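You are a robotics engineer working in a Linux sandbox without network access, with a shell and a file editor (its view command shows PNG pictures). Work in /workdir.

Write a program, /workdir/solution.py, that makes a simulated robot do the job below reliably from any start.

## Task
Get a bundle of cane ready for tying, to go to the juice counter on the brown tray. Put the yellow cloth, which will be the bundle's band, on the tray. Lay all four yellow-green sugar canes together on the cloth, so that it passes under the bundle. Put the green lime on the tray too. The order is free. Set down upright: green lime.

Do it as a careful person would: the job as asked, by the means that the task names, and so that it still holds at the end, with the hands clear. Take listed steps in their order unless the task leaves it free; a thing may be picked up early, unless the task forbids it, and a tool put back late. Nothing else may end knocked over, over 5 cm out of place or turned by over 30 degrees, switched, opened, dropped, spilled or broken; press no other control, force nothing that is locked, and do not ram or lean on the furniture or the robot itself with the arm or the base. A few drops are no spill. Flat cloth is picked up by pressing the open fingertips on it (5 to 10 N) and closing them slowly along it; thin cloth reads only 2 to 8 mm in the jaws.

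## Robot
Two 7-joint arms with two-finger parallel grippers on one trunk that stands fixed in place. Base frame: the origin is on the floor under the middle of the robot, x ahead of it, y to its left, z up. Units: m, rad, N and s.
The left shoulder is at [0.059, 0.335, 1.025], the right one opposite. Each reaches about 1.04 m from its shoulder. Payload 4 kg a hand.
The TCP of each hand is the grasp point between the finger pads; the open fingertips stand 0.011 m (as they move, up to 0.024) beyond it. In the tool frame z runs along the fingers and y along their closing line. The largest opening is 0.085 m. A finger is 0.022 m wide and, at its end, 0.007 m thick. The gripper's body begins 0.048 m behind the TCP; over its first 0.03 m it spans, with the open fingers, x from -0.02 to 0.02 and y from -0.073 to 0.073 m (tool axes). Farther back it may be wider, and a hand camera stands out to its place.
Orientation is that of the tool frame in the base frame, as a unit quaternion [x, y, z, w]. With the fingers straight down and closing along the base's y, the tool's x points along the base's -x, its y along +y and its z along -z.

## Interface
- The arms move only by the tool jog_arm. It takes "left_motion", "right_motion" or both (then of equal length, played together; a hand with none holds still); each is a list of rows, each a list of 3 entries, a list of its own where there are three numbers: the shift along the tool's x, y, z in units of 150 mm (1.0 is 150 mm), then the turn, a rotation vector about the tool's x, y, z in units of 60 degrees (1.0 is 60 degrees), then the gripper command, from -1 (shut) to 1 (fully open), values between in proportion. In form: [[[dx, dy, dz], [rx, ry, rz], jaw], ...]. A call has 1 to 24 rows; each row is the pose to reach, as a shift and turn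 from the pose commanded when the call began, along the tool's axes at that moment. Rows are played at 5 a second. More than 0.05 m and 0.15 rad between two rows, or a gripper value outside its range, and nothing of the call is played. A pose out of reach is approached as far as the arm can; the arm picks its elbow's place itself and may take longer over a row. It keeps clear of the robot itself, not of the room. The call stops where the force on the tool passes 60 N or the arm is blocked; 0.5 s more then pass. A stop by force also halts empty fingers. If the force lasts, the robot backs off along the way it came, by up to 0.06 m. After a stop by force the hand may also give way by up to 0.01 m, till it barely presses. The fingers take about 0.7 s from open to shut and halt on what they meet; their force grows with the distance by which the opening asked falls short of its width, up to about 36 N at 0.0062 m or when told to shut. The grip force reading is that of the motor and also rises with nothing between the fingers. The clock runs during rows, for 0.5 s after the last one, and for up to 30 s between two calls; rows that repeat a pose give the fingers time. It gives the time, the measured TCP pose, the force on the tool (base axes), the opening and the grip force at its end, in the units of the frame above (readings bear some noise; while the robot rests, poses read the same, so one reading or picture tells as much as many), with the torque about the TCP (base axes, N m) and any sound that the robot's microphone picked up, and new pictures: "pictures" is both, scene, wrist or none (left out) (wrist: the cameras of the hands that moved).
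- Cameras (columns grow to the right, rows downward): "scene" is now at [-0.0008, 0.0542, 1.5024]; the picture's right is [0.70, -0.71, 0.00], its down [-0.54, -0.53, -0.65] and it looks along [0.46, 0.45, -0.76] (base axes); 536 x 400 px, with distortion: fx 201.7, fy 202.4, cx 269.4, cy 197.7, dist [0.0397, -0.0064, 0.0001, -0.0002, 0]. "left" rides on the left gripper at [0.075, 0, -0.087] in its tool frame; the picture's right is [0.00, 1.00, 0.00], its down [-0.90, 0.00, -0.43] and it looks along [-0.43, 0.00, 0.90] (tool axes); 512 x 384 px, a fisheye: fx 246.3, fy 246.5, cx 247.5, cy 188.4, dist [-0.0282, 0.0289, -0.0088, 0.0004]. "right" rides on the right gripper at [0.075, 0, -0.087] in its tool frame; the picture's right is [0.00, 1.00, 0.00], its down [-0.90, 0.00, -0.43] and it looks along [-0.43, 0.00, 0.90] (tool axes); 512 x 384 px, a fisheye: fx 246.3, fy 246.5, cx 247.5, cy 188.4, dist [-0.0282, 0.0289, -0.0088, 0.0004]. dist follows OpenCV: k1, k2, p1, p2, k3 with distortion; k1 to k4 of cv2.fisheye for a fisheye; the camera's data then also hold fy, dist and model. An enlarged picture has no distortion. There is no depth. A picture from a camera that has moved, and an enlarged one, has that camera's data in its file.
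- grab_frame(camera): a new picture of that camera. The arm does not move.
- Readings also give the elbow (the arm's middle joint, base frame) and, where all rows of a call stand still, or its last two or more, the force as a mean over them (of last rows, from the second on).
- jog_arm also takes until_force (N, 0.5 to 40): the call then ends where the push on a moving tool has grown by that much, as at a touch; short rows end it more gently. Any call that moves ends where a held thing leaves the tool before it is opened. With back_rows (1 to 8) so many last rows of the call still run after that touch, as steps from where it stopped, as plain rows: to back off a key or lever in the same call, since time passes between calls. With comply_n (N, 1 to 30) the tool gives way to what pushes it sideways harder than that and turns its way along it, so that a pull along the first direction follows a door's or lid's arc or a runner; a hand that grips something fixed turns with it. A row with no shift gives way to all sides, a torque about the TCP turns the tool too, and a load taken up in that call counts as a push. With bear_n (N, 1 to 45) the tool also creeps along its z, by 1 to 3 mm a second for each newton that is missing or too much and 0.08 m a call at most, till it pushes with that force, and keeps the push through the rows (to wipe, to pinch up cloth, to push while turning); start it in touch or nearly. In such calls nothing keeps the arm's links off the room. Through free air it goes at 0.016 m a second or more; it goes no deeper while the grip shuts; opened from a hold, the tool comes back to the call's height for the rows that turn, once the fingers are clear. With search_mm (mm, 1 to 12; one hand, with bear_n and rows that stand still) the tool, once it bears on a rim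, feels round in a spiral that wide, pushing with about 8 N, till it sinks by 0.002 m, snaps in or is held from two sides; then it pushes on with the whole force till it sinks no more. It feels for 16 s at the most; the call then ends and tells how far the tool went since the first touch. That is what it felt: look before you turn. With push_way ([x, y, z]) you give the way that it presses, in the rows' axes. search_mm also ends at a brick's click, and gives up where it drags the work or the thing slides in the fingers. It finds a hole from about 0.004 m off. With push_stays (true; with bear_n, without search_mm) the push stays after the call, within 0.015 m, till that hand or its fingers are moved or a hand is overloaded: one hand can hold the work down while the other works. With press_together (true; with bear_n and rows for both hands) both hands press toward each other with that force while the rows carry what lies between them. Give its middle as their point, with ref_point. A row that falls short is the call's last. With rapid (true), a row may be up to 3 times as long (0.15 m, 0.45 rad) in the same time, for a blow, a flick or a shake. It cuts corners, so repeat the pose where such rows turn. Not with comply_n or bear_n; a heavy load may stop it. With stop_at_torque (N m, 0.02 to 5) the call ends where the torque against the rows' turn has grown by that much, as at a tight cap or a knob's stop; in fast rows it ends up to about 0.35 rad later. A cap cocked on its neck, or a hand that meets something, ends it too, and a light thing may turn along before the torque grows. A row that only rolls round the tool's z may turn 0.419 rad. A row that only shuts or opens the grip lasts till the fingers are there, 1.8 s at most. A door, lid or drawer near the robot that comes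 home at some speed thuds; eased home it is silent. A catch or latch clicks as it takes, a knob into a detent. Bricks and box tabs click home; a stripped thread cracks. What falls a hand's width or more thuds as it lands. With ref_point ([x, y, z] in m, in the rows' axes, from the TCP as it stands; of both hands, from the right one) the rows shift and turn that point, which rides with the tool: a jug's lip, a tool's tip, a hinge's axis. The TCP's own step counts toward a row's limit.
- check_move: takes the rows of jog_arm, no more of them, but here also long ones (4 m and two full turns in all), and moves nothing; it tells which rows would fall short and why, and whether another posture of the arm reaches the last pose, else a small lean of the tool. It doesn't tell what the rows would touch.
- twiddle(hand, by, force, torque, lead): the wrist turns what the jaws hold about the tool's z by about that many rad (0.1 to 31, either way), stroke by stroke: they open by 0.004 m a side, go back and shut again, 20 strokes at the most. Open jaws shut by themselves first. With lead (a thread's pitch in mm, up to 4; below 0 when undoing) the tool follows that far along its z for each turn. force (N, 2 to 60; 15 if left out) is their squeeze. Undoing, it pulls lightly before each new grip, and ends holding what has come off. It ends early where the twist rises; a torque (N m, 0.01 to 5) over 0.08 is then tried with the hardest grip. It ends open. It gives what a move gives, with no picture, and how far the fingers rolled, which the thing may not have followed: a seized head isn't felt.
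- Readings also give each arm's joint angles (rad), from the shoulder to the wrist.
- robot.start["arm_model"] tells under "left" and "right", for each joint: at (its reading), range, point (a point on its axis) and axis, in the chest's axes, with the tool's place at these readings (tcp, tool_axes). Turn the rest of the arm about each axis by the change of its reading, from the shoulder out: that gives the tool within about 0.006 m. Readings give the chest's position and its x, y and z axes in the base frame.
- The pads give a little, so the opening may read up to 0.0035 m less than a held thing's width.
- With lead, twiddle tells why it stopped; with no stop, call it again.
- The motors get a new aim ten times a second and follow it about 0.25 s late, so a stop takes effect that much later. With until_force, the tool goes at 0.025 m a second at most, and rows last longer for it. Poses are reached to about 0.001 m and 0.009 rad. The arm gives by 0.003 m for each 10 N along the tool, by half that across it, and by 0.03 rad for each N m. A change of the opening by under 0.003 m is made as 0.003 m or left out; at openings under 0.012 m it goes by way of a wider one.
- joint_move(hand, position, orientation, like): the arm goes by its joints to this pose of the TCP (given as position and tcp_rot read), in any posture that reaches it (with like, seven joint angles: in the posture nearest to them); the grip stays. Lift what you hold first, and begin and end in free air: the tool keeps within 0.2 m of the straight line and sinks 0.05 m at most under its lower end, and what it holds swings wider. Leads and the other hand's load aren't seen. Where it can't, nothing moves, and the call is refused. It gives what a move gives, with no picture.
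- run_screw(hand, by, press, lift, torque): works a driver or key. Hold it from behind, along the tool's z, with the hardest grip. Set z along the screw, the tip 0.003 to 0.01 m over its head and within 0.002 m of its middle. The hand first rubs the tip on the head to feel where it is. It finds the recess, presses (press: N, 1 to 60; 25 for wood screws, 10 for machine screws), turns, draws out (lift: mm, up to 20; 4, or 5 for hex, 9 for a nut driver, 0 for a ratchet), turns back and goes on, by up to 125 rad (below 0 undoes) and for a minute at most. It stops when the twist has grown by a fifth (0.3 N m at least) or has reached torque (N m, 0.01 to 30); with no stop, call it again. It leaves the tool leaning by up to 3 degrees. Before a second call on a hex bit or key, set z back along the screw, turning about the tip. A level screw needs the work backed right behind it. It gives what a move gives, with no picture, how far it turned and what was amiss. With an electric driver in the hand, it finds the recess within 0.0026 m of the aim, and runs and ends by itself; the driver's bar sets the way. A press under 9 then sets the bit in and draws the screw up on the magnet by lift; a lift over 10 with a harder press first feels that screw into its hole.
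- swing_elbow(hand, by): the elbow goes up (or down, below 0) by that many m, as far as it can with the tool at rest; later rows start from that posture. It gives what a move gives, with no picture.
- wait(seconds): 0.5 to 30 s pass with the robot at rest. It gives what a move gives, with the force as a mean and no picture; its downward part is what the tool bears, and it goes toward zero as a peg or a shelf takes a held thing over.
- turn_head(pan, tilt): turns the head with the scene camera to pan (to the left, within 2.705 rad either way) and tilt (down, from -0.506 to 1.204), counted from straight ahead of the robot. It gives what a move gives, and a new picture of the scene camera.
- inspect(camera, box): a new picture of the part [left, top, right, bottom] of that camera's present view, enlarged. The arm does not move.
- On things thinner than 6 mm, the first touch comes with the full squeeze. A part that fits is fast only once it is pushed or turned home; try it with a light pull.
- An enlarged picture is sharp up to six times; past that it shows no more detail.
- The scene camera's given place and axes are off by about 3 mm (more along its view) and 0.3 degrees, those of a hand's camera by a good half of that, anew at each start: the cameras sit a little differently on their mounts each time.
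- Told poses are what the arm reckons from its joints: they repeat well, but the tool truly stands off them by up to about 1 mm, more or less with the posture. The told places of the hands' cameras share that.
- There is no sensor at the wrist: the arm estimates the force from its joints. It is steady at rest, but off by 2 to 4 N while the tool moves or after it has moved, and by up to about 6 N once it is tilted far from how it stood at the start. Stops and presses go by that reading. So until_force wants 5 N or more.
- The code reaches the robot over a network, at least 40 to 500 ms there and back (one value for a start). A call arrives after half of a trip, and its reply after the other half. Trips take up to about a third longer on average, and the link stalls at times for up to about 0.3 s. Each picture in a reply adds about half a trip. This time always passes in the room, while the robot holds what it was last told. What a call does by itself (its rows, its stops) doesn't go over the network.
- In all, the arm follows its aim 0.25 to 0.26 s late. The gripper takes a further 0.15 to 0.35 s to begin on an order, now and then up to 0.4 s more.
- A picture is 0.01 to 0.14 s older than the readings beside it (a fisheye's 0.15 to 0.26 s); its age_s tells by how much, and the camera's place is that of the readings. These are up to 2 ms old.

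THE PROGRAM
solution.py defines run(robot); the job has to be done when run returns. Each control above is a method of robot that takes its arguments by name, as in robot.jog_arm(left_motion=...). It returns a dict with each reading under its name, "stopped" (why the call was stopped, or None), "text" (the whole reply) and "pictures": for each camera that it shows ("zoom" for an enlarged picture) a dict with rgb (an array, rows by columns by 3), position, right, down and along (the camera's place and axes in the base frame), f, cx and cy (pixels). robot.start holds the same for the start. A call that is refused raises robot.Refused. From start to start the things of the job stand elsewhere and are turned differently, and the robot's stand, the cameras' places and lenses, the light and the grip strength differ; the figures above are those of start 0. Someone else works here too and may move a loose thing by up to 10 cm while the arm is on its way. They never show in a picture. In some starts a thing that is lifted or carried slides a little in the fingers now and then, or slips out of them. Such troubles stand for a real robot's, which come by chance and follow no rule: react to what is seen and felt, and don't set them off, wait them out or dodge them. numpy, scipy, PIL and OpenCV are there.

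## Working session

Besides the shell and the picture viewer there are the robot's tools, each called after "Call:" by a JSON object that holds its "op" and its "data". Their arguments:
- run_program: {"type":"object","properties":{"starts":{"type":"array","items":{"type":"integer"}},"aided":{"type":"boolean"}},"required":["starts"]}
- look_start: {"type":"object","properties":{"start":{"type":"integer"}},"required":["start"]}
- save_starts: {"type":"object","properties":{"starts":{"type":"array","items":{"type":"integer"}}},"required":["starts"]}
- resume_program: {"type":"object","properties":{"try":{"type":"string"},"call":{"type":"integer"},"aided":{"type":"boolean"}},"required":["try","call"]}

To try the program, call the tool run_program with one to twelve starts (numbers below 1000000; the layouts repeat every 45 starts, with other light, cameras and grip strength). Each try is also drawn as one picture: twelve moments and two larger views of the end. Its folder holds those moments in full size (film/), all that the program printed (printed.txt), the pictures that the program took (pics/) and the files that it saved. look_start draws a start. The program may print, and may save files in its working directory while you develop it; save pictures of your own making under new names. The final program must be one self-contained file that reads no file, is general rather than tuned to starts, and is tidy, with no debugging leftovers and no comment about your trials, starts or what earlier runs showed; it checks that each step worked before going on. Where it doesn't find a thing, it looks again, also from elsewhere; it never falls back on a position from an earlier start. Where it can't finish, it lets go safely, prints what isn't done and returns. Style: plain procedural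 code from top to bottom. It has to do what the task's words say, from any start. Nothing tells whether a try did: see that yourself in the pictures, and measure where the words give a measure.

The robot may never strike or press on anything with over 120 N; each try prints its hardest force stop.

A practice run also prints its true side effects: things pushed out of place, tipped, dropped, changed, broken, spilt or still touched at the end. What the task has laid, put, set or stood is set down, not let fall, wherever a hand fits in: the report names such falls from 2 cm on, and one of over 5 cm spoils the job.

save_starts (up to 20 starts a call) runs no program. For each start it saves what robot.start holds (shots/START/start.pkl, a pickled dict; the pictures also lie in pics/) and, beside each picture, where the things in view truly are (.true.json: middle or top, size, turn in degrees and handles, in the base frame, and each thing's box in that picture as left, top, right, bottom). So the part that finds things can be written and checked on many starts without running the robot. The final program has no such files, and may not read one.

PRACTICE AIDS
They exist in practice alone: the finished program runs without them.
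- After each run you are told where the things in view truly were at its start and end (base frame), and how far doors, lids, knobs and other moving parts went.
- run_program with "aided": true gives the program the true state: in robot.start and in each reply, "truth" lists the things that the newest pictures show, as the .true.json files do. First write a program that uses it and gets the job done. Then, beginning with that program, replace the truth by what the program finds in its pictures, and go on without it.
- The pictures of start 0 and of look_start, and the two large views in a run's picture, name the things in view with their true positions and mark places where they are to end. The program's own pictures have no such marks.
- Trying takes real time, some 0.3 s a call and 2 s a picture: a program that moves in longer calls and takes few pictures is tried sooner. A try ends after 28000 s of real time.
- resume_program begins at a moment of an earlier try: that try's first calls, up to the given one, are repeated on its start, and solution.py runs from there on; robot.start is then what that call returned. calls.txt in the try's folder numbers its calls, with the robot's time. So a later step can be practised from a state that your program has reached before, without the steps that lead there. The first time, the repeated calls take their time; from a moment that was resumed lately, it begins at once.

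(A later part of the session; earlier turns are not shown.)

Call:
{"op": "run_program", "data": {"starts": [225,227,233,228,229,231,235,239,245,254], "aided": true}}

```text
start 225: the program ran to its end; ended at 633 s after 212 calls; force stops 0; side effects: none; picture: runs/035_start225/film.png
truly, at the start (base frame, m): yellow wiping cloth middle [0.459, 0.456, 0.901], its own corners [[0.3, 0.459, 0.901], [0.45, 0.301, 0.902], [0.61, 0.452, 0.901], [0.46, 0.61, 0.902]], 100% lying open; tray1 top [0.226, 0.707, 0.904], turned -135.0 degrees; sugar cane middle [0.643, 0.417, 0.914], turned -45.0 degrees; sugar cane middle [0.689, 0.371, 0.914], turned -45.0 degrees; sugar cane middle [0.735, 0.325, 0.914], turned -45.0 degrees; sugar cane middle [0.778, 0.283, 0.914], turned -45.0 degrees; green lime middle [0.82, 0.568, 0.926], turned 142.0 degrees; serving tray middle [0.226, 0.707, 0.909], turned -135.0 degrees
truly, at the end (base frame, m): yellow wiping cloth middle [0.267, 0.668, 0.905], its own corners [[0.118, 0.652, 0.905], [0.251, 0.524, 0.906], [0.408, 0.679, 0.905], [0.269, 0.81, 0.905]], 89% lying open; tray1 top [0.226, 0.707, 0.904], turned -135.0 degrees; sugar cane middle [0.237, 0.7, 0.919], turned -45.0 degrees; sugar cane middle [0.257, 0.68, 0.919], turned -45.0 degrees; sugar cane middle [0.278, 0.66, 0.919], turned -45.0 degrees; sugar cane middle [0.298, 0.639, 0.919], turned -45.0 degrees; green lime middle [0.168, 0.826, 0.93], turned -83.0 degrees; serving tray middle [0.226, 0.707, 0.909], turned -135.0 degrees; kitchen scale tare button middle [0.427, 0.802, 0.919], slid to -0.0 (shut 0.0, open 0.002); washed lettuce middle [-0.095, 0.937, 0.93], turned -64.0 degrees; kitchen scale middle [0.449, 0.902, 0.909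], turned -45.0 degrees; side plate middle [-0.095, 0.937, 0.91], turned 72.0 degrees; vegetable bench top drawer middle [0.223, 0.718, 0.717], slid to 0.0 (shut 0.0, open 0.432); salad spinner crank middle [0.231, 1.105, 0.938], turned to 0.0 degrees (shut 0.0, open 360.0)
truly, parts that move: kitchen scale tare button slides from 0 (shut) to 2 (open) mm: -0 at the start, -0 to -0 on the way, -0 at the end; vegetable bench top drawer slides from 0 (shut) to 432 (open) mm: 0 at the start, 0 to 0 on the way, 0 at the end; salad spinner crank turns from 0 (shut) to 360 (open) degrees: 0 at the start, 0 to 0 on the way, 0 at the end; spray bottle trigger turns from 0 (shut) to 20 (open) degrees: -0 at the start, -0 to -0 on the way, -0 at the end; sanitiser dispenser button slides from 0 (shut) to 4 (open) mm: -0 at the start, -0 to -0 on the way, -0 at the end; salad spinner basket turns from 0 (shut) to 360 (open) degrees: 0 at the start, 0 to 0 on the way, 0 at the end; salad spinner lid turns from 0 (shut) to 85 (open) degrees: -0 at the start, -0 to -0 on the way, -0 at the end
LEAN 85 toward 175, tray, truly 0
stopped in row 24 (left hand): the held thing left the tool; the commanded pose is now the measured one; looking again
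stopped in row 1 (left hand): the held thing left the tool; the commanded pose is now the measured one; looking again
LEAN 83 toward 129, tray, truly 0
the lime lies tipped; standing it up
stopped in row 24 (left hand): the held thing left the tool; the commanded pose is now the measured one; looking again
LEAN 93 toward -17, tray, truly 76
the lime lies tipped; standing it up
LEAN 76 toward -131, counter, truly 76
LEAN 7 toward 116, counter, truly 0
LEAN 81 toward -133, tray, truly 0
the lime lies tipped; standing it up
LEAN 5 toward 27, counter, truly 0
not done: the lime upright

start 227: the program ran to its end; ended at 418 s after 150 calls; force stops 0; side effects: none; picture: runs/035_start227/film.png
truly, at the start (base frame, m): yellow wiping cloth middle [0.598, -0.176, 0.901], its own corners [[0.6, -0.017, 0.901], [0.442, -0.167, 0.902], [0.593, -0.327, 0.901], [0.751, -0.177, 0.902]], 100% lying open; tray1 top [0.873, 0.134, 0.904], turned 47.0 degrees; sugar cane middle [0.559, -0.361, 0.914], turned -135.0 degrees; sugar cane middle [0.513, -0.407, 0.914], turned -135.0 degrees; sugar cane middle [0.467, -0.453, 0.914], turned -135.0 degrees; sugar cane middle [0.424, -0.495, 0.914], turned -135.0 degrees; green lime middle [0.805, -0.544, 0.926], turned 12.0 degrees; sanitiser dispenser button middle [0.713, -0.572, 1.345], slid to -0.0 (shut 0.0, open 0.004)
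truly, at the end (base frame, m): yellow wiping cloth middle [0.933, 0.116, 0.905], its own corners [[0.925, 0.274, 0.905], [0.778, 0.114, 0.906], [0.939, -0.035, 0.905], [1.081, 0.125, 0.905]], 100% lying open; tray1 top [0.898, 0.146, 0.904], turned 46.0 degrees; sugar cane middle [0.63, -0.439, 0.914], turned -136.0 degrees; sugar cane middle [0.513, -0.407, 0.914], turned -135.0 degrees; sugar cane middle [0.467, -0.453, 0.914], turned -135.0 degrees; sugar cane middle [0.424, -0.495, 0.914], turned -135.0 degrees; green lime middle [0.805, -0.544, 0.926], turned 12.0 degrees; sanitiser dispenser button middle [0.713, -0.572, 1.345], slid to -0.0 (shut 0.0, open 0.004)
truly, parts that move: sanitiser dispenser button slides from 0 (shut) to 4 (open) mm: -0 at the start, -0 to -0 on the way, -0 at the end; kitchen scale tare button slides from 0 (shut) to 2 (open) mm: -0 at the start, -0 to -0 on the way, -0 at the end; vegetable bench top drawer slides from 0 (shut) to 432 (open) mm: 0 at the start, 0 to 0 on the way, 0 at the end; spray bottle trigger turns from 0 (shut) to 20 (open) degrees: -0 at the start, -0 to -0 on the way, -0 at the end; salad spinner crank turns from 0 (shut) to 360 (open) degrees: 0 at the start, 0 to 0 on the way, 0 at the end; salad spinner basket turns from 0 (shut) to 360 (open) degrees: 0 at the start, 0 to 0 on the way, 0 at the end
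that is out of reach; looking again
that is out of reach; looking again
that is out of reach; looking again
that is out of reach; looking again
the fingers did not get round the cane; looking again
the fingers did not get round the cane; looking again
the fingers did not get round the cane; looking again
the fingers did not get round the cane; looking again
the fingers did not get round the cane; looking again
the fingers did not get round the cane; looking again
the fingers did not get round the cane; looking again
the fingers did not get round the cane; looking again
the fingers did not get round the cane; looking again
the fingers did not get round the cane; looking again
the fingers did not get round the cane; looking again
the fingers did not get round the cane; looking again
not done: the lime on the tray, the canes together on the cloth, the lime upright

start 233: the program ran to its end; ended at 773 s after 276 calls; force stops 0; side effects: lime1 tipped; picture: runs/035_start233/film.png
truly, at the start (base frame, m): yellow wiping cloth middle [0.668, -0.176, 0.901], its own corners [[0.671, -0.017, 0.901], [0.513, -0.167, 0.902], [0.664, -0.327, 0.901], [0.822, -0.177, 0.902]], 100% lying open; tray1 top [0.87, 0.073, 0.904], turned 136.0 degrees; sugar cane middle [0.629, -0.361, 0.914], turned -135.0 degrees; sugar cane middle [0.583, -0.407, 0.914], turned -135.0 degrees; sugar cane middle [0.537, -0.453, 0.914], turned -135.0 degrees; sugar cane middle [0.495, -0.495, 0.914], turned -135.0 degrees; green lime middle [0.846, -0.542, 0.926], turned 12.0 degrees; sanitiser dispenser button middle [0.784, -0.572, 1.345], slid to -0.0 (shut 0.0, open 0.004)
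truly, at the end (base frame, m): yellow wiping cloth middle [0.826, 0.025, 0.905], its own corners [[0.813, 0.176, 0.905], [0.682, 0.036, 0.906], [0.841, -0.116, 0.905], [0.968, 0.022, 0.905]], 91% lying open; tray1 top [0.87, 0.073, 0.904], turned 136.0 degrees; sugar cane middle [0.797, -0.007, 0.919], turned -134.0 degrees; sugar cane middle [0.856, 0.056, 0.919], turned -134.0 degrees; sugar cane middle [0.836, 0.036, 0.919], turned -134.0 degrees; sugar cane middle [0.816, 0.014, 0.919], turned -134.0 degrees; green lime middle [0.928, 0.19, 0.928], turned 100.0 degrees
truly, parts that move: sanitiser dispenser button slides from 0 (shut) to 4 (open) mm: -0 at the start, -0 to -0 on the way, -0 at the end; kitchen scale tare button slides from 0 (shut) to 2 (open) mm: -0 at the start, -0 to -0 on the way, -0 at the end; vegetable bench top drawer slides from 0 (shut) to 432 (open) mm: 0 at the start, 0 to 0 on the way, 0 at the end; salad spinner crank turns from 0 (shut) to 360 (open) degrees: 0 at the start, 0 to 0 on the way, 0 at the end; spray bottle trigger turns from 0 (shut) to 20 (open) degrees: -0 at the start, -0 to -0 on the way, -0 at the end
stopped in row 6 (left hand): the held thing left the tool; the commanded pose is now the measured one; looking again
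LEAN 91 toward 50, tray, truly 76
TIPPED ON PURPOSE
LEAN 95 toward -18, tray, truly 46
the lime lies tipped; standing it up
LEAN 50 toward 3, counter, truly 46
LEAN 3 toward 127, counter, truly 0
LEAN 109 toward 151, tray, truly 0
the lime lies tipped; standing it up
stopped in row 22 (left hand): the held thing left the tool; the commanded pose is now the measured one; looking again
LEAN 86 toward 73, tray, truly 76
the lime lies tipped; standing it up
LEAN 165 toward 108, counter, truly 76
LEAN 79 toward -131, counter, truly 76
LEAN 5 toward -15, counter, truly 0
stopped in row 8 (left hand): the held thing left the tool; the commanded pose is now the measured one; looking again
not done: the lime upright

start 228: the program ran to its end; ended at 898 s after 331 calls; force stops 0; side effects: lime1 tipped; picture: runs/035_start228/film.png
truly, at the start (base frame, m): yellow wiping cloth middle [0.697, -0.002, 0.901], its own corners [[0.586, 0.113, 0.901], [0.581, -0.105, 0.902], [0.801, -0.112, 0.901], [0.806, 0.106, 0.902]], 100% lying open; tray1 top [0.71, 0.34, 0.904], turned -180.0 degrees; sugar cane middle [0.8, -0.16, 0.914], turned -90.0 degrees; sugar cane middle [0.8, -0.225, 0.914], turned -90.0 degrees; sugar cane middle [0.8, -0.29, 0.914], turned -90.0 degrees; sugar cane middle [0.8, -0.35, 0.914], turned -90.0 degrees; green lime middle [0.95, 0.126, 0.926], turned 107.0 degrees; serving tray middle [0.71, 0.34, 0.909], turned -180.0 degrees
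truly, at the end (base frame, m): yellow wiping cloth middle [0.712, 0.277, 0.905], its own corners [[0.597, 0.377, 0.905], [0.6, 0.186, 0.906], [0.819, 0.18, 0.905], [0.812, 0.376, 0.905]], 91% lying open; tray1 top [0.71, 0.34, 0.904], turned 180.0 degrees; sugar cane middle [0.714, 0.321, 0.919], turned -91.0 degrees; sugar cane middle [0.713, 0.292, 0.919], turned -91.0 degrees; sugar cane middle [0.712, 0.262, 0.919], turned -91.0 degrees; sugar cane middle [0.718, 0.233, 0.919], turned -91.0 degrees; green lime middle [0.753, 0.466, 0.927], turned -66.0 degrees; washed lettuce middle [0.645, 0.73, 0.93], turned -109.0 degrees; side plate middle [0.645, 0.73, 0.91], turned 27.0 degrees; serving tray middle [0.71, 0.34, 0.909], turned 180.0 degrees
truly, parts that move: kitchen scale tare button slides from 0 (shut) to 2 (open) mm: -0 at the start, -0 to -0 on the way, -0 at the end; vegetable bench top drawer slides from 0 (shut) to 432 (open) mm: 0 at the start, 0 to 0 on the way, 0 at the end; salad spinner crank turns from 0 (shut) to 360 (open) degrees: 0 at the start, 0 to 0 on the way, 0 at the end; spray bottle trigger turns from 0 (shut) to 20 (open) degrees: -0 at the start, -0 to -0 on the way, -0 at the end; salad spinner basket turns from 0 (shut) to 360 (open) degrees: 0 at the start, 0 to 0 on the way, 0 at the end; salad spinner lid turns from 0 (shut) to 85 (open) degrees: -0 at the start, -0 to -0 on the way, -0 at the end; sanitiser dispenser button slides from 0 (shut) to 4 (open) mm: -0 at the start, -0 to -0 on the way, -0 at the end
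LEAN 136 toward 171, tray, truly 0
TIPPED ON PURPOSE
LEAN 100 toward 9, tray, truly 110
the lime lies tipped; standing it up
LEAN 102 toward -92, counter, truly 110
LEAN 78 toward 66, counter, truly 76
the fingers did not get round the lime; looking again
LEAN 76 toward 92, tray, truly 76
the lime lies tipped; standing it up
LEAN 72 toward -5, counter, truly 76
something is under the lime; looking again
LEAN 75 toward 42, tray, truly 76
the lime lies tipped; standing it up
LEAN 69 toward -37, counter, truly 76
something is under the lime; looking again
not done: the lime upright

start 229: the program ran to its end; ended at 624 s after 206 calls; force stops 0; side effects: none; picture: runs/035_start229/film.png
truly, at the start (base frame, m): yellow wiping cloth middle [0.647, -0.002, 0.901], its own corners [[0.536, 0.112, 0.901], [0.531, -0.106, 0.902], [0.751, -0.112, 0.901], [0.756, 0.106, 0.902]], 100% lying open; tray1 top [0.623, 0.347, 0.904], turned -90.0 degrees; sugar cane middle [0.75, -0.16, 0.914], turned -90.0 degrees; sugar cane middle [0.75, -0.225, 0.914], turned -90.0 degrees; sugar cane middle [0.75, -0.29, 0.914], turned -90.0 degrees; sugar cane middle [0.75, -0.35, 0.914], turned -90.0 degrees; green lime middle [0.898, 0.088, 0.926], turned -49.0 degrees; serving tray middle [0.623, 0.347, 0.909], turned -90.0 degrees
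truly, at the end (base frame, m): yellow wiping cloth middle [0.584, 0.343, 0.905], its own corners [[0.465, 0.435, 0.905], [0.476, 0.247, 0.906], [0.696, 0.255, 0.905], [0.683, 0.446, 0.905]], 90% lying open; tray1 top [0.623, 0.347, 0.904], turned -90.0 degrees; sugar cane middle [0.584, 0.387, 0.919], turned -88.0 degrees; sugar cane middle [0.586, 0.359, 0.919], turned -88.0 degrees; sugar cane middle [0.586, 0.329, 0.92], turned -89.0 degrees; sugar cane middle [0.587, 0.3, 0.919], turned -89.0 degrees; green lime middle [0.769, 0.424, 0.93], turned 60.0 degrees; washed lettuce middle [0.595, 0.73, 0.93], turned -109.0 degrees; side plate middle [0.595, 0.73, 0.91], turned 27.0 degrees; serving tray middle [0.623, 0.347, 0.909], turned -90.0 degrees
truly, parts that move: kitchen scale tare button slides from 0 (shut) to 2 (open) mm: -0 at the start, -0 to -0 on the way, -0 at the end; vegetable bench top drawer slides from 0 (shut) to 432 (open) mm: 0 at the start, 0 to 0 on the way, 0 at the end; spray bottle trigger turns from 0 (shut) to 20 (open) degrees: -0 at the start, -0 to -0 on the way, -0 at the end; salad spinner crank turns from 0 (shut) to 360 (open) degrees: 0 at the start, 0 to 0 on the way, 0 at the end; vegetable bench middle drawer slides from 0 (shut) to 432 (open) mm: 0 at the start, 0 to 0 on the way, 0 at the end; sanitiser dispenser button slides from 0 (shut) to 4 (open) mm: -0 at the start, -0 to -0 on the way, -0 at the end; salad spinner basket turns from 0 (shut) to 360 (open) degrees: 0 at the start, 0 to 0 on the way, 0 at the end; salad spinner lid turns from 0 (shut) to 85 (open) degrees: -0 at the start, -0 to -0 on the way, -0 at the end
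LEAN 1 toward -1, tray, truly 0
TIPPED ON PURPOSE
LEAN 69 toward -133, tray, truly 76
the lime lies tipped; standing it up
LEAN 70 toward -171, counter, truly 76
LEAN 5 toward -15, counter, truly 0
LEAN 6 toward -146, tray, truly 0
done

start 231: the program ran to its end; ended at 452 s after 142 calls; force stops 0; side effects: none; picture: runs/035_start231/film.png
truly, at the start (base frame, m): yellow wiping cloth middle [0.647, -0.002, 0.901], its own corners [[0.536, 0.113, 0.901], [0.531, -0.105, 0.902], [0.751, -0.112, 0.901], [0.756, 0.106, 0.902]], 100% lying open; tray1 top [0.654, 0.361, 0.904], turned -173.0 degrees; sugar cane middle [0.75, -0.16, 0.914], turned -90.0 degrees; sugar cane middle [0.75, -0.225, 0.914], turned -90.0 degrees; sugar cane middle [0.75, -0.29, 0.914], turned -90.0 degrees; sugar cane middle [0.75, -0.35, 0.914], turned -90.0 degrees; green lime middle [0.872, -0.075, 0.926], turned -132.0 degrees
truly, at the end (base frame, m): yellow wiping cloth middle [0.683, 0.287, 0.905], its own corners [[0.572, 0.379, 0.905], [0.565, 0.203, 0.906], [0.784, 0.188, 0.905], [0.791, 0.385, 0.905]], 89% lying open; tray1 top [0.654, 0.361, 0.904], turned -173.0 degrees; sugar cane middle [0.66, 0.33, 0.919], turned -83.0 degrees; sugar cane middle [0.664, 0.301, 0.919], turned -83.0 degrees; sugar cane middle [0.669, 0.273, 0.919], turned -83.0 degrees; sugar cane middle [0.674, 0.244, 0.919], turned -83.0 degrees; green lime middle [0.682, 0.49, 0.93], turned -91.0 degrees; washed lettuce middle [0.595, 0.73, 0.93], turned -109.0 degrees; side plate middle [0.595, 0.73, 0.91], turned 27.0 degrees; serving tray middle [0.654, 0.361, 0.909], turned -173.0 degrees
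truly, parts that move: kitchen scale tare button slides from 0 (shut) to 2 (open) mm: -0 at the start, -0 to -0 on the way, -0 at the end; vegetable bench top drawer slides from 0 (shut) to 432 (open) mm: 0 at the start, 0 to 0 on the way, 0 at the end; spray bottle trigger turns from 0 (shut) to 20 (open) degrees: -0 at the start, -0 to -0 on the way, -0 at the end; salad spinner crank turns from 0 (shut) to 360 (open) degrees: 0 at the start, 0 to 0 on the way, 0 at the end; sanitiser dispenser button slides from 0 (shut) to 4 (open) mm: -0 at the start, -0 to -0 on the way, -0 at the end; salad spinner basket turns from 0 (shut) to 360 (open) degrees: 0 at the start, 0 to 0 on the way, 0 at the end; salad spinner lid turns from 0 (shut) to 85 (open) degrees: -0 at the start, -0 to -0 on the way, -0 at the end
LEAN 8 toward 148, tray, truly 0
the left hand fell short; looking again
LEAN 85 toward -147, tray, truly 0
the lime lies tipped; standing it up
the left hand fell short; looking again
LEAN 9 toward -29, tray, truly 0
the left arm keeps its posture: it found no way there; nothing moved
done

start 235: the program ran to its end; ended at 570 s after 198 calls; force stops 0; side effects: none; picture: runs/035_start235/film.png
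truly, at the start (base frame, m): yellow wiping cloth middle [0.647, -0.002, 0.901], its own corners [[0.536, 0.112, 0.901], [0.531, -0.106, 0.902], [0.751, -0.112, 0.901], [0.756, 0.106, 0.902]], 100% lying open; tray1 top [0.615, 0.354, 0.904], turned -2.0 degrees; sugar cane middle [0.75, -0.16, 0.914], turned -90.0 degrees; sugar cane middle [0.75, -0.225, 0.914], turned -90.0 degrees; sugar cane middle [0.75, -0.29, 0.914], turned -90.0 degrees; sugar cane middle [0.75, -0.35, 0.914], turned -90.0 degrees; green lime middle [0.981, -0.167, 0.926], turned -40.0 degrees
truly, at the end (base frame, m): yellow wiping cloth middle [0.616, 0.294, 0.905], its own corners [[0.505, 0.397, 0.905], [0.502, 0.202, 0.906], [0.721, 0.196, 0.905], [0.719, 0.39, 0.906]], 91% lying open; tray1 top [0.615, 0.354, 0.904], turned -2.0 degrees; sugar cane middle [0.616, 0.339, 0.919], turned -93.0 degrees; sugar cane middle [0.615, 0.31, 0.919], turned -93.0 degrees; sugar cane middle [0.613, 0.282, 0.919], turned -93.0 degrees; sugar cane middle [0.613, 0.253, 0.919], turned -93.0 degrees; green lime middle [0.666, 0.479, 0.93], turned -99.0 degrees; washed lettuce middle [0.595, 0.73, 0.93], turned -109.0 degrees; side plate middle [0.595, 0.73, 0.91], turned 27.0 degrees; serving tray middle [0.615, 0.354, 0.909], turned -2.0 degrees
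truly, parts that move: kitchen scale tare button slides from 0 (shut) to 2 (open) mm: -0 at the start, -0 to -0 on the way, -0 at the end; vegetable bench top drawer slides from 0 (shut) to 432 (open) mm: 0 at the start, 0 to 0 on the way, 0 at the end; spray bottle trigger turns from 0 (shut) to 20 (open) degrees: -0 at the start, -0 to -0 on the way, -0 at the end; salad spinner crank turns from 0 (shut) to 360 (open) degrees: 0 at the start, 0 to 0 on the way, 0 at the end; sanitiser dispenser button slides from 0 (shut) to 4 (open) mm: -0 at the start, -0 to -0 on the way, -0 at the end; salad spinner basket turns from 0 (shut) to 360 (open) degrees: 0 at the start, 0 to 0 on the way, 0 at the end; salad spinner lid turns from 0 (shut) to 85 (open) degrees: -0 at the start, -0 to -0 on the way, -0 at the end
LEAN 7 toward -52, tray, truly 0
stopped in row 15 (right hand): the held thing left the tool; the commanded pose is now the measured one; looking again
LEAN 82 toward -111, tray, truly 0
the lime lies tipped; standing it up
LEAN 7 toward 116, counter, truly 0
LEAN 3 toward 45, tray, truly 0
the left arm keeps its posture: it found no way there; nothing moved
done

start 239: the program ran to its end; ended at 776 s after 278 calls; force stops 0; side effects: lime1 tipped; picture: runs/035_start239/film.png
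truly, at the start (base frame, m): yellow wiping cloth middle [0.598, -0.176, 0.901], its own corners [[0.6, -0.017, 0.901], [0.442, -0.167, 0.902], [0.593, -0.327, 0.901], [0.751, -0.177, 0.902]], 100% lying open; tray1 top [0.842, 0.046, 0.904], turned -43.0 degrees; sugar cane middle [0.559, -0.361, 0.914], turned -135.0 degrees; sugar cane middle [0.513, -0.407, 0.914], turned -135.0 degrees; sugar cane middle [0.467, -0.453, 0.914], turned -135.0 degrees; sugar cane middle [0.424, -0.495, 0.914], turned -135.0 degrees; green lime middle [0.827, -0.527, 0.926], turned 127.0 degrees
truly, at the end (base frame, m): yellow wiping cloth middle [0.806, -0.023, 0.905], its own corners [[0.803, 0.125, 0.905], [0.664, 0.008, 0.906], [0.801, -0.164, 0.905], [0.95, -0.038, 0.905]], 90% lying open; tray1 top [0.842, 0.046, 0.904], turned -43.0 degrees; sugar cane middle [0.816, 0.02, 0.919], turned -134.0 degrees; sugar cane middle [0.798, -0.002, 0.919], turned -134.0 degrees; sugar cane middle [0.779, -0.024, 0.92], turned -133.0 degrees; sugar cane middle [0.76, -0.046, 0.919], turned -134.0 degrees; green lime middle [0.905, 0.161, 0.927], turned -69.0 degrees; sanitiser dispenser button middle [0.713, -0.572, 1.345], slid to -0.0 (shut 0.0, open 0.004)
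truly, parts that move: sanitiser dispenser button slides from 0 (shut) to 4 (open) mm: -0 at the start, -0 to -0 on the way, -0 at the end; kitchen scale tare button slides from 0 (shut) to 2 (open) mm: -0 at the start, -0 to -0 on the way, -0 at the end; vegetable bench top drawer slides from 0 (shut) to 432 (open) mm: 0 at the start, 0 to 0 on the way, 0 at the end; spray bottle trigger turns from 0 (shut) to 20 (open) degrees: -0 at the start, -0 to -0 on the way, -0 at the end; salad spinner crank turns from 0 (shut) to 360 (open) degrees: 0 at the start, 0 to 0 on the way, 0 at the end
LEAN 7 toward -86, tray, truly 0
TIPPED ON PURPOSE
LEAN 74 toward -176, tray, truly 76
the lime lies tipped; standing it up
LEAN 75 toward 132, counter, truly 76
LEAN 49 toward -157, counter, truly 110
LEAN 88 toward -48, counter, truly 76
LEAN 5 toward -15, counter, truly 0
LEAN 116 toward 138, tray, truly 0
the lime lies tipped; standing it up
LEAN 78 toward 52, counter, truly 0
LEAN 67 toward 142, counter, truly 76
stopped in row 24 (right hand): the held thing left the tool; the commanded pose is now the measured one; looking again
LEAN 97 toward 64, tray, truly 76
the lime lies tipped; standing it up
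LEAN 71 toward 162, counter, truly 76
stopped in row 20 (right hand): the held thing left the tool; the commanded pose is now the measured one; looking again
not done: the lime upright

start 245: the program ran to its end; ended at 618 s after 222 calls; force stops 0; side effects: none; picture: runs/035_start245/film.png
truly, at the start (base frame, m): yellow wiping cloth middle [0.647, 0.048, 0.901], its own corners [[0.536, 0.162, 0.901], [0.531, -0.056, 0.902], [0.751, -0.062, 0.901], [0.756, 0.156, 0.902]], 100% lying open; tray1 top [0.634, 0.407, 0.904], turned -4.0 degrees; sugar cane middle [0.75, -0.11, 0.914], turned -90.0 degrees; sugar cane middle [0.75, -0.175, 0.914], turned -90.0 degrees; sugar cane middle [0.75, -0.24, 0.914], turned -90.0 degrees; sugar cane middle [0.75, -0.3, 0.914], turned -90.0 degrees; green lime middle [0.974, -0.028, 0.926], turned -66.0 degrees; serving tray middle [0.634, 0.407, 0.909], turned -4.0 degrees
truly, at the end (base frame, m): yellow wiping cloth middle [0.632, 0.348, 0.905], its own corners [[0.522, 0.453, 0.905], [0.516, 0.262, 0.906], [0.733, 0.246, 0.905], [0.739, 0.44, 0.906]], 90% lying open; tray1 top [0.634, 0.407, 0.904], turned -4.0 degrees; sugar cane middle [0.635, 0.394, 0.919], turned -95.0 degrees; sugar cane middle [0.633, 0.366, 0.919], turned -95.0 degrees; sugar cane middle [0.631, 0.337, 0.919], turned -95.0 degrees; sugar cane middle [0.631, 0.308, 0.919], turned -95.0 degrees; green lime middle [0.685, 0.529, 0.93], turned -65.0 degrees; washed lettuce middle [0.595, 0.78, 0.93], turned -109.0 degrees; side plate middle [0.595, 0.78, 0.91], turned 27.0 degrees; serving tray middle [0.634, 0.407, 0.909], turned -4.0 degrees
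truly, parts that move: kitchen scale tare button slides from 0 (shut) to 2 (open) mm: -0 at the start, -0 to -0 on the way, -0 at the end; vegetable bench top drawer slides from 0 (shut) to 432 (open) mm: 0 at the start, 0 to 0 on the way, 0 at the end; spray bottle trigger turns from 0 (shut) to 20 (open) degrees: -0 at the start, -0 to -0 on the way, -0 at the end; salad spinner crank turns from 0 (shut) to 360 (open) degrees: 0 at the start, 0 to 0 on the way, 0 at the end; vegetable bench middle drawer slides from 0 (shut) to 432 (open) mm: 0 at the start, 0 to 0 on the way, 0 at the end; sanitiser dispenser button slides from 0 (shut) to 4 (open) mm: -0 at the start, -0 to -0 on the way, -0 at the end; salad spinner basket turns from 0 (shut) to 360 (open) degrees: 0 at the start, 0 to 0 on the way, 0 at the end; salad spinner lid turns from 0 (shut) to 85 (open) degrees: -0 at the start, -0 to -0 on the way, -0 at the end
LEAN 87 toward 50, tray, truly 0
TIPPED ON PURPOSE
the left arm keeps its posture: it found no way there; nothing moved
LEAN 77 toward 83, tray, truly 76
the lime lies tipped; standing it up
LEAN 81 toward -8, counter, truly 76
LEAN 2 toward 80, counter, truly 0
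the left arm keeps its posture: it found no way there; nothing moved
the left arm keeps its posture: it found no way there; nothing moved
LEAN 10 toward -11, tray, truly 0
done

start 254: the program ran to its end; ended at 698 s after 213 calls; force stops 0; side effects: none; picture: runs/035_start254/film.png
truly, at the start (base frame, m): yellow wiping cloth middle [0.647, 0.048, 0.901], its own corners [[0.536, 0.162, 0.901], [0.531, -0.056, 0.902], [0.751, -0.062, 0.901], [0.756, 0.156, 0.902]], 100% lying open; tray1 top [0.635, 0.413, 0.904], turned 171.0 degrees; sugar cane middle [0.75, -0.11, 0.914], turned -90.0 degrees; sugar cane middle [0.75, -0.175, 0.914], turned -90.0 degrees; sugar cane middle [0.75, -0.24, 0.914], turned -90.0 degrees; sugar cane middle [0.75, -0.3, 0.914], turned -90.0 degrees; green lime middle [0.926, -0.043, 0.926], turned -111.0 degrees
truly, at the end (base frame, m): yellow wiping cloth middle [0.628, 0.35, 0.905], its own corners [[0.527, 0.461, 0.905], [0.503, 0.28, 0.906], [0.72, 0.243, 0.905], [0.743, 0.431, 0.905]], 89% lying open; tray1 top [0.635, 0.413, 0.904], turned 171.0 degrees; sugar cane middle [0.633, 0.395, 0.919], turned -100.0 degrees; sugar cane middle [0.631, 0.366, 0.919], turned -100.0 degrees; sugar cane middle [0.628, 0.338, 0.919], turned -100.0 degrees; sugar cane middle [0.622, 0.309, 0.919], turned -100.0 degrees; green lime middle [0.697, 0.531, 0.93], turned 161.0 degrees; washed lettuce middle [0.595, 0.78, 0.93], turned -109.0 degrees; side plate middle [0.595, 0.78, 0.91], turned 27.0 degrees; serving tray middle [0.635, 0.413, 0.909], turned 171.0 degrees
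truly, parts that move: kitchen scale tare button slides from 0 (shut) to 2 (open) mm: -0 at the start, -0 to -0 on the way, -0 at the end; vegetable bench top drawer slides from 0 (shut) to 432 (open) mm: 0 at the start, 0 to 0 on the way, 0 at the end; spray bottle trigger turns from 0 (shut) to 20 (open) degrees: -0 at the start, -0 to -0 on the way, -0 at the end; salad spinner crank turns from 0 (shut) to 360 (open) degrees: 0 at the start, 0 to 0 on the way, 0 at the end; vegetable bench middle drawer slides from 0 (shut) to 432 (open) mm: 0 at the start, 0 to 0 on the way, 0 at the end; sanitiser dispenser button slides from 0 (shut) to 4 (open) mm: -0 at the start, -0 to -0 on the way, -0 at the end; salad spinner basket turns from 0 (shut) to 360 (open) degrees: 0 at the start, 0 to 0 on the way, 0 at the end; salad spinner lid turns from 0 (shut) to 85 (open) degrees: -0 at the start, -0 to -0 on the way, -0 at the end
LEAN 13 toward 34, tray, truly 0
TIPPED ON PURPOSE
LEAN 53 toward 4, tray, truly 110
the lime lies tipped; standing it up
LEAN 115 toward 130, counter, truly 110
LEAN 90 toward -37, counter, truly 76
LEAN 5 toward -25, counter, truly 0
LEAN 11 toward 39, tray, truly 0
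done
```

```bash
cd /workdir; cut -c1-230 runs/035_start227/log.txt | sed -n 1,135p
```

```text
/workdir/runs/035_start227
1 5.4 search<run l p=[0.475, 0.422, 1.11] w=0.0852 F=[-1.5, -2.0, -0.5] q=[0.5, 0.4, 1.0, 1.4, -0.3, 1.6, 0.8] r p=[0.386, -0.601, 1.11] w=0.0852 F=[-2.0, 0.4, 1.5] q=[-0.5, 0.3, 0.3, 1.3, -0.1, 1.5, 0.5] 
2 6.7 search<run<run 
   @ C[0.598, -0.176, 0.901] yNone tNone 1.0 T[0.873, 0.134, 0.904] y47.0 tNone  K[0.559, -0.361, 0.914] y-135.0 t90  K[0.513, -0.407, 0.914] y-135.0 t90  K[0.467, -0.453, 0.914] y-135.0 t90  K[0.424, -0.495, 0.914] y-135.0 t90  L
   # find_fixtures (0.615 -0.474 -45|0.00 0.00)
   # note_unknown T (0.870 0.132 -43|1.00 0.00) C (0.598 -0.174 42|0.98 0.02) area 0.99 L (0.802 -0.539 2|0.97 0.03) K (0.467 -0.449 -45|0.98 0.02) (0.558 -0.358 -45|0.98 0.02) (0.512 -0.403 -45|0.99 0.01) (0.424 -0.491 -45|0.99 0
3 9.6 untwist<run l p=[0.475, 0.422, 1.11] w=0.0852 F=[-1.4, -2.0, -0.4] q=[0.5, 0.4, 1.0, 1.4, -0.3, 1.6, 0.8] 
4 10.9 untwist<run<run l p=[0.475, 0.422, 1.11] w=0.0852 F=[-0.8, -1.0, -1.0] q=[0.3, 0.3, 0.8, 1.4, -0.2, 1.6, 0.7] 
5 13.7 untwist<run<run l p=[0.475, 0.422, 1.11] w=0.0852 F=[-0.1, 0.1, -0.8] q=[-0.2, 0.3, 0.1, 1.3, -0.0, 1.5, 0.5] 
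6 16.7 look_at_tray<g l p=[0.794, 0.203, 1.123] w=0.0852 F=[-0.7, -1.0, -0.7] q=[-0.0, 0.8, -0.2, 0.6, -0.3, 1.3, 0.7] 
   # look_at_tray T (0.873 0.134 -43|0.91 0.00) C (0.598 -0.174 42|0.98 0.02) area 0.99 L (0.802 -0.539 2|0.97 0.03) K (0.467 -0.449 -45|0.98 0.02) (0.558 -0.358 -45|0.98 0.02) (0.512 -0.403 -45|0.99 0.01) (0.424 -0.491 -45|0.99 0
7 20.3 look<place_cloth l p=[0.552, -0.13, 1.09] w=0.0852 F=[-0.2, -1.4, 0.1] q=[0.7, 0.6, -0.0, 1.0, 0.0, 1.1, -0.0] 
   @ B[0.88, -0.385, 1.035] y-135.0 t0 
   # found_again (0.596 -0.177 43|0.97 0.02)
   # leading_corner 1 depth -0.155
   # leading_corner -1 depth -0.161
8 22.6 press_on<slide l p=[0.594, -0.174, 0.95] w=0.0852 F=[-0.5, -0.3, 0.1] q=[0.7, 1.0, -0.1, 0.6, 0.0, 1.3, 0.2] 
9 25.1 feel_to<press_on l p=[0.594, -0.175, 0.914] w=0.0852 F=[-0.5, -1.2, 0.1] q=[0.7, 1.0, -0.1, 0.7, 0.0, 1.2, 0.3] row 10 (left hand): TOUCH 
10 28.1 slide<place_cloth l p=[0.662, -0.102, 0.914] w=0.0852 F=[-2.0, -0.7, 5.8] q=[0.6, 1.0, 0.0, 0.7, 0.0, 1.2, -0.1] 
11 31.3 look_at_tray<g l p=[0.798, 0.207, 1.117] w=0.0852 F=[-0.3, -1.5, 0.3] q=[-0.1, 0.8, -0.2, 0.6, -0.2, 1.3, 0.7] 
   @ C[0.666, -0.102, 0.901] yNone tNone 1.0
   # look_at_tray T (0.873 0.133 -43|0.91 0.00) C (0.667 -0.099 70|0.97 0.03) area 0.97 L (0.802 -0.539 2|0.97 0.03) K (0.467 -0.449 -45|0.98 0.02) (0.558 -0.358 -45|0.98 0.02) (0.512 -0.403 -45|0.99 0.01) (0.424 -0.491 -45|0.99 0
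12 34.5 look<place_cloth l p=[0.62, -0.057, 1.093] w=0.0852 F=[0.4, -0.5, -1.2] q=[0.5, 0.6, -0.1, 1.0, 0.0, 1.1, 0.2] 
   # found_again (0.665 -0.103 70|0.98 0.02)
   # leading_corner 1 depth -0.016
   # leading_corner -1 depth -0.101
   # leading_corner 1 depth -0.016
13 36.7 look<lift_corner l p=[0.725, -0.002, 0.984] w=0.0852 F=[1.2, -0.2, 0.4] q=[0.2, 0.7, -0.3, 1.3, -0.2, 0.5, 0.5] 
   # found_again (0.664 -0.103 70|0.73 0.02)
   # leading_corner 1 depth -0.018
14 38.8 press_on<lift_corner l p=[0.762, -0.037, 0.961] w=0.0201 F=[0.5, 0.2, 1.4] q=[0.3, 0.8, -0.2, 1.2, -0.1, 0.5, 0.5] 
15 41.5 feel_to<press_on l p=[0.762, -0.037, 0.926] w=0.0201 F=[-1.3, -0.2, 1.0] q=[0.3, 0.9, -0.3, 1.2, -0.1, 0.4, 0.5] row 10 (left hand): TOUCH 
16 47.9 lift_corner<place_cloth l p=[0.766, -0.043, 0.926] w=0.0015 F=[-1.1, 0.5, 7.3] q=[0.3, 0.9, -0.3, 1.2, -0.1, 0.4, 0.5] 
17 51.9 lift_corner<place_cloth l p=[0.873, 0.044, 0.935] w=0.0015 F=[-0.1, -0.3, 0.5] q=[0.1, 1.1, -0.3, 0.7, -0.1, 0.8, 0.6] 
18 53.3 set_jaws<lift_corner<place_cloth l p=[0.873, 0.044, 0.935] w=0.0348 F=[0.0, -0.2, 0.6] q=[0.1, 1.1, -0.3, 0.7, -0.1, 0.8, 0.6] 
19 55.9 look_at_tray<g l p=[0.797, 0.204, 1.122] w=0.0852 F=[0.0, -1.5, 1.0] q=[-0.1, 0.8, -0.3, 0.6, -0.1, 1.3, 0.7] 
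   @ C[0.794, -0.022, 0.906] yNone tNone 0.99
   # look_at_tray T (0.874 0.134 -42|0.75 0.00) C (0.795 -0.019 80|0.92 0.07) area 0.93 L (0.802 -0.539 2|0.97 0.03) K (0.467 -0.449 -45|0.98 0.02) (0.558 -0.358 -45|0.98 0.02) (0.512 -0.403 -45|0.99 0.01) (0.424 -0.491 -45|0.99 0
20 58.5 look<place_cloth l p=[0.744, 0.024, 1.092] w=0.0852 F=[-0.2, -0.4, 1.0] q=[0.3, 0.8, -0.2, 0.6, -0.0, 1.3, 0.4] 
   # found_again (0.794 -0.021 78|0.96 0.04)
   # leading_corner 1 depth 0.125
   # leading_corner -1 depth 0.028
21 61.3 press_on<slide l p=[0.758, 0.084, 0.963] w=0.0000 F=[1.6, 0.0, 1.3] q=[-0.3, 0.9, -0.8, 1.5, -0.3, 0.1, 1.0] 
22 63.8 feel_to<press_on l p=[0.759, 0.084, 0.928] w=0.0000 F=[-0.3, 0.8, 1.8] q=[-0.3, 0.9, -0.8, 1.6, -0.2, 0.0, 1.0] row 10 (left hand): TOUCH 
23 66.8 slide<place_cloth l p=[0.949, 0.181, 0.926] w=0.0000 F=[-0.5, 0.1, 2.9] q=[-0.2, 1.3, -0.7, 0.6, -0.1, 0.7, 1.0] 
24 69.5 look_at_tray<g l p=[0.796, 0.204, 1.12] w=0.0849 F=[-0.7, -1.4, 1.7] q=[-0.1, 0.8, -0.5, 0.6, -0.0, 1.3, 0.6] 
   @ C[0.833, 0.015, 0.906] yNone tNone 1.0 T[0.898, 0.146, 0.904] y46.0 tNone 
   # look_at_tray T (0.899 0.146 -44|0.71 0.00) C (0.834 0.017 61|0.94 0.06) area 0.96 L (0.802 -0.539 2|0.97 0.03) K (0.467 -0.449 -45|0.98 0.02) (0.558 -0.358 -45|0.98 0.02) (0.512 -0.403 -45|0.99 0.01) (0.424 -0.491 -45|0.99 0.
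25 71.9 look<place_cloth l p=[0.778, 0.07, 1.09] w=0.0849 F=[0.6, 0.4, 0.2] q=[0.1, 0.9, -0.4, 0.6, 0.1, 1.2, 0.4] 
   # found_again (0.834 0.017 61|0.94 0.05)
   # leading_corner 1 depth 0.139
   # leading_corner -1 depth 0.095
   !! that is out of reach; looking again
26 74.2 look_at_tray<g l p=[0.83, 0.254, 1.114] w=0.0849 F=[-2.1, -0.6, 0.6] q=[-0.2, 0.9, -0.5, 0.5, -0.1, 1.3, 0.8] 
   # look_at_tray T (0.898 0.145 -43|0.69 0.00) C (0.834 0.017 61|0.94 0.06) area 0.95 L (0.802 -0.539 2|0.97 0.03) K (0.467 -0.449 -45|0.98 0.02) (0.558 -0.358 -45|0.98 0.02) (0.512 -0.403 -45|0.99 0.01) (0.424 -0.491 -45|0.99 0.
27 76.8 look<place_cloth l p=[0.777, 0.07, 1.09] w=0.0849 F=[0.1, -1.7, -0.1] q=[0.1, 0.8, -0.4, 0.6, 0.0, 1.2, 0.4] 
   # found_again (0.833 0.016 61|0.94 0.05)
   # leading_corner 1 depth 0.140
   # leading_corner -1 depth 0.098
   !! that is out of reach; looking again
28 78.8 look_at_tray<g l p=[0.8, 0.196, 1.122] w=0.0849 F=[-0.6, -0.1, 0.0] q=[-0.1, 0.8, -0.4, 0.6, -0.0, 1.3, 0.6] 
   # look_at_tray T (0.898 0.147 -43|0.70 0.00) C (0.834 0.018 61|0.94 0.06) area 0.95 L (0.802 -0.539 2|0.97 0.03) K (0.467 -0.449 -45|0.98 0.02) (0.558 -0.358 -45|0.98 0.02) (0.512 -0.403 -45|0.99 0.01) (0.424 -0.491 -45|0.99 0.
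29 81.0 look<place_cloth l p=[0.777, 0.071, 1.089] w=0.0849 F=[0.4, -0.1, 1.1] q=[0.1, 0.9, -0.4, 0.6, 0.1, 1.2, 0.4] 
   # found_again (0.833 0.016 61|0.94 0.05)
   # leading_corner 1 depth 0.139
   # leading_corner -1 depth 0.097
   !! that is out of reach; looking again
30 83.1 look_at_tray<g l p=[0.816, 0.223, 1.119] w=0.0849 F=[0.6, 0.7, 1.4] q=[-0.1, 0.9, -0.5, 0.5, -0.0, 1.3, 0.7] 
   # look_at_tray T (0.898 0.146 -43|0.69 0.00) C (0.834 0.018 61|0.94 0.06) area 0.95 L (0.802 -0.539 2|0.97 0.03) K (0.467 -0.449 -45|0.98 0.02) (0.558 -0.358 -45|0.98 0.02) (0.512 -0.403 -45|0.99 0.01) (0.424 -0.491 -45|0.99 0.
31 85.5 look<place_cloth l p=[0.777, 0.071, 1.09] w=0.0849 F=[-0.4, -0.7, 0.6] q=[0.1, 0.8, -0.4, 0.6, 0.1, 1.2, 0.4] 
   # found_again (0.833 0.017 61|0.94 0.05)
   # leading_corner 1 depth 0.138
   # leading_corner -1 depth 0.097
   !! that is out of reach; looking again
32 87.9 look_at_tray<g l p=[0.828, 0.254, 1.114] w=0.0849 F=[0.0, 0.5, 1.2] q=[-0.2, 0.9, -0.5, 0.5, -0.1, 1.2, 0.7] 
   # look_at_tray T (0.898 0.146 -43|0.69 0.00) C (0.834 0.018 61|0.94 0.06) area 0.95 L (0.802 -0.539 2|0.97 0.03) K (0.467 -0.449 -45|0.98 0.02) (0.558 -0.358 -45|0.98 0.02) (0.512 -0.403 -45|0.99 0.01) (0.424 -0.491 -45|0.99 0.
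33 90.4 look<place_cloth l p=[0.777, 0.07, 1.09] w=0.0849 F=[0.2, 1.2, 1.1] q=[0.1, 0.8, -0.4, 0.6, 0.1, 1.2, 0.4] 
   # found_again (0.833 0.017 61|0.94 0.05)
   # leading_corner 1 depth 0.138
   # leading_corner -1 depth 0.098
34 93.2 press_on<slide l p=[0.831, 0.116, 0.961] w=0.0000 F=[1.1, 0.9, 0.9] q=[-0.4, 1.1, -1.0, 1.4, -0.0, 0.1, 1.0] 
35 96.0 feel_to<press_on l p=[0.831, 0.116, 0.926] w=0.0000 F=[0.4, -0.5, 2.3] q=[-0.4, 1.2, -1.0, 1.4, 0.0, 0.0, 1.1] row 10 (left hand): TOUCH 
36 99.0 slide<place_cloth l p=[0.969, 0.197, 0.926] w=0.0000 F=[-1.6, 0.0, 3.4] q=[-0.3, 1.4, -1.0, 0.5, 0.1, 0.6, 1.1] 
37 103.2 untwist<run l p=[0.476, 0.423, 1.112] w=0.0852 F=[-1.0, -1.0, 0.5] q=[-0.6, 0.3, -0.6, 1.3, 0.2, 1.6, 0.3] 
38 104.9 untwist<run<run l p=[0.476, 0.423, 1.112] w=0.0852 F=[-1.5, -0.5, 0.1] q=[-0.4, 0.3, -0.2, 1.3, 0.1, 1.6, 0.4] 
39 106.3 untwist<run<run l p=[0.475, 0.422, 1.11] w=0.0852 F=[-1.9, -1.5, 0.7] q=[-0.2, 0.3, 0.0, 1.3, 0.0, 1.5, 0.5] 
40 109.3 look_at_tray<g l p=[0.827, 0.254, 1.116] w=0.0852 F=[0.1, 0.0, 1.1] q=[-0.1, 0.8, -0.2, 0.6, -0.3, 1.2, 0.8] 
   @ C[0.932, 0.109, 0.905] yNone tNone 1.0
   # look_at_tray T (0.897 0.145 -43|0.54 0.00) C (0.930 0.109 34|0.98 0.02) area 1.0 L (0.802 -0.539 2|0.97 0.03) K (0.467 -0.449 -45|0.98 0.02) (0.558 -0.358 -45|0.98 0.02) (0.512 -0.403 -45|0.99 0.01) (0.424 -0.491 -45|0.99 0.0
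   # leading_corner 1 depth 0.238
   # leading_corner -1 depth 0.282
41 112.0 press_on<slide l p=[0.923, 0.111, 0.956] w=0.0852 F=[0.5, -1.4, 0.8] q=[0.2, 1.1, 0.1, 0.5, -0.2, 0.8, 0.2] 
42 114.6 feel_to<press_on l p=[0.924, 0.112, 0.921] w=0.0852 F=[-0.3, -1.1, 2.7] q=[0.2, 1.1, 0.0, 0.6, -0.2, 0.7, 0.3] row 10 (left hand): TOUCH 
43 117.6 slide<place_cloth l p=[0.924, 0.116, 0.92] w=0.0852 F=[-0.5, -2.1, 5.9] q=[0.3, 1.1, 0.2, 0.6, -0.2, 0.7, -0.1] 
44 120.2 look_at_tray<g l p=[0.826, 0.252, 1.11] w=0.0852 F=[-0.5, 0.7, 0.5] q=[-0.2, 0.9, -0.3, 0.6, -0.2, 1.2, 0.8] 
   @ C[0.933, 0.116, 0.905] yNone tNone 1.0
   # look_at_tray T (0.896 0.145 -43|0.54 0.00) C (0.931 0.115 46|0.98 0.02) area 1.0 L (0.802 -0.539 2|0.97 0.03) K (0.467 -0.449 -45|0.98 0.02) (0.558 -0.358 -45|0.98 0.02) (0.512 -0.403 -45|0.99 0.01) (0.424 -0.491 -45|0.99 0.0
   # plan_carry right h=-0.97 t=0.56 s=1.3 room=0.016 (0.775 -0.123 0|0.00 0.00)
   # plan_carry left h=-0.78 t=1.06 s=0.8 room=0.148 (0.969 0.164 -43|0.00 0.00)
45 125.0 bring<place_canes l p=[0.463, -0.263, 1.043] w=0.0852 F=[0.9, 1.3, 0.4] q=[1.4, 0.5, 0.5, 1.7, -0.6, -0.1, 0.3] 
   # found_again (0.557 -0.361 -45|0.99 0.01)
   # plan_carry left h=-0.78 t=1.06 s=0.8 room=0.146 (0.969 0.164 -43|0.00 0.00)
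46 127.5 bring<place_canes l p=[0.512, -0.317, 0.969] w=0.0525 F=[-0.7, 0.0, 0.4] q=[1.2, 0.8, 0.3, 1.5, -0.5, -0.2, 0.2] 
   # found_again (0.558 -0.363 -45|0.82 0.03)
47 129.3 bring<place_canes l p=[0.513, -0.318, 0.969] w=0.0525 F=[-0.5, -0.7, 0.4] q=[1.2, 0.8, 0.3, 1.5, -0.5, -0.2, 0.2] 
48 132.6 feel_to<grasp l p=[0.54, -0.345, 0.934] w=0.0525 F=[0.6, -0.3, 2.5] q=[1.2, 0.9, 0.3, 1.4, -0.5, -0.2, 0.2] row 13 (left hand): TOUCH 
49 133.7 feel_to<grasp l p=[0.54, -0.344, 0.934] w=0.0525 F=[0.6, -0.5, 2.4] q=[1.2, 0.9, 0.3, 1.4, -0.5, -0.2, 0.2] row 3 (left hand): TOUCH p
   !! the fingers did not get round the cane; looking again
50 139.0 untwist<run l p=[0.473, 0.422, 1.104] w=0.0852 F=[-1.2, -1.5, 1.7] q=[0.3, 0.3, 0.7, 1.4, -0.2, 1.5, 0.7] 
51 140.8 untwist<run<run l p=[0.474, 0.423, 1.104] w=0.0852 F=[0.1, -1.1, 0.2] q=[-0.0, 0.3, 0.3, 1.4, -0.1, 1.5, 0.5] 
52 142.1 untwist<run<run l p=[0.474, 0.422, 1.11] w=0.0852 F=[-1.9, -0.6, 0.1] q=[-0.2, 0.3, 0.1, 1.3, -0.0, 1.5, 0.5] 
53 145.1 look_at_tray<g l p=[0.8, 0.195, 1.12] w=0.0852 F=[0.0, -0.6, 1.1] q=[-0.0, 0.8, -0.2, 0.6, -0.3, 1.3, 0.7] 
   @ K[0.563, -0.365, 0.914] y-135.0 t90 
   # look_at_tray T (0.897 0.146 -44|0.54 0.00) C (0.931 0.116 47|0.98 0.02) area 1.0 L (0.802 -0.539 2|0.97 0.03) K (0.464 -0.455 -44|0.79 0.02) (0.558 -0.363 -45|0.82 0.03) (0.512 -0.408 -45|0.63 0.01) (0.424 -0.491 -45|0.99 0.0
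   # plan_carry right h=-0.97 t=0.56 s=1.3 room=0.016 (0.775 -0.123 0|0.00 0.00)
   # plan_carry left h=-0.78 t=1.06 s=0.8 room=0.145 (0.970 0.165 -44|0.00 0.00)
54 149.7 bring<place_canes l p=[0.459, -0.265, 1.042] w=0.0852 F=[1.8, 0.1, -0.1] q=[1.4, 0.6, 0.5, 1.7, -0.4, -0.1, 0.1] 
   # found_again (0.562 -0.365 -45|0.98 0.02)
   # plan_carry left h=-0.78 t=1.06 s=0.8 room=0.140 (0.970 0.165 -44|0.00 0.00)
55 152.2 bring<place_canes l p=[0.517, -0.321, 0.969] w=0.0525 F=[0.1, 0.8, 0.5] q=[1.2, 0.8, 0.3, 1.5, -0.4, -0.2, 0.1] 
   # found_again (0.562 -0.366 -45|0.82 0.02)
56 154.1 bring<place_canes l p=[0.517, -0.321, 0.969] w=0.0525 F=[0.1, 0.8, 0.5] q=[1.2, 0.8, 0.3, 1.5, -0.4, -0.2, 0.1] 
57 157.4 feel_to<grasp l p=[0.544, -0.348, 0.934] w=0.0525 F=[1.2, 0.2, 0.4] q=[1.2, 0.9, 0.3, 1.4, -0.4, -0.2, 0.1] row 13 (left hand): TOUCH 
58 158.8 feel_to<grasp l p=[0.547, -0.353, 0.934] w=0.0525 F=[-0.8, 0.2, 2.0] q=[1.2, 0.9, 0.3, 1.4, -0.4, -0.1, 0.1] row 3 (left hand): TOUCH p
   !! the fingers did not get round the cane; looking again
59 164.0 untwist<run l p=[0.473, 0.423, 1.107] w=0.0852 F=[-2.2, -0.2, 1.0] q=[0.2, 0.3, 0.6, 1.4, -0.2, 1.5, 0.6] 
60 164.9 untwist<run<run l p=[0.473, 0.423, 1.107] w=0.0852 F=[-2.2, -0.2, 1.0] q=[0.2, 0.3, 0.6, 1.4, -0.2, 1.5, 0.6] 
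61 167.2 untwist<run<run l p=[0.475, 0.422, 1.11] w=0.0852 F=[-0.7, -0.4, -0.4] q=[-0.2, 0.3, 0.1, 1.3, -0.0, 1.5, 0.5] 
62 170.2 look_at_tray<g l p=[0.816, 0.222, 1.117] w=0.0852 F=[-0.5, -1.2, -0.5] q=[-0.1, 0.9, -0.2, 0.5, -0.3, 1.3, 0.8] 
   @ K[0.568, -0.372, 0.914] y-135.0 t90 
   # look_at_tray T (0.897 0.145 -43|0.54 0.00) C (0.931 0.116 47|0.98 0.02) area 1.0 L (0.802 -0.539 2|0.97 0.03) K (0.562 -0.366 -45|0.82 0.02) (0.512 -0.407 -45|0.60 0.01) (0.465 -0.453 -44|0.76 0.02) (0.424 -0.491 -45|0.99 0.0
   # plan_carry right h=-0.97 t=0.56 s=1.3 room=0.016 (0.775 -0.123 0|0.00 0.00)
   # plan_carry left h=-0.78 t=1.06 s=0.8 room=0.140 (0.970 0.165 -43|0.00 0.00)
63 174.8 bring<place_canes l p=[0.462, -0.267, 1.042] w=0.0852 F=[-0.1, 0.6, -0.3] q=[1.4, 0.6, 0.5, 1.7, -0.5, -0.1, 0.2] 
   # found_again (0.567 -0.372 -45|0.96 0.04)
```

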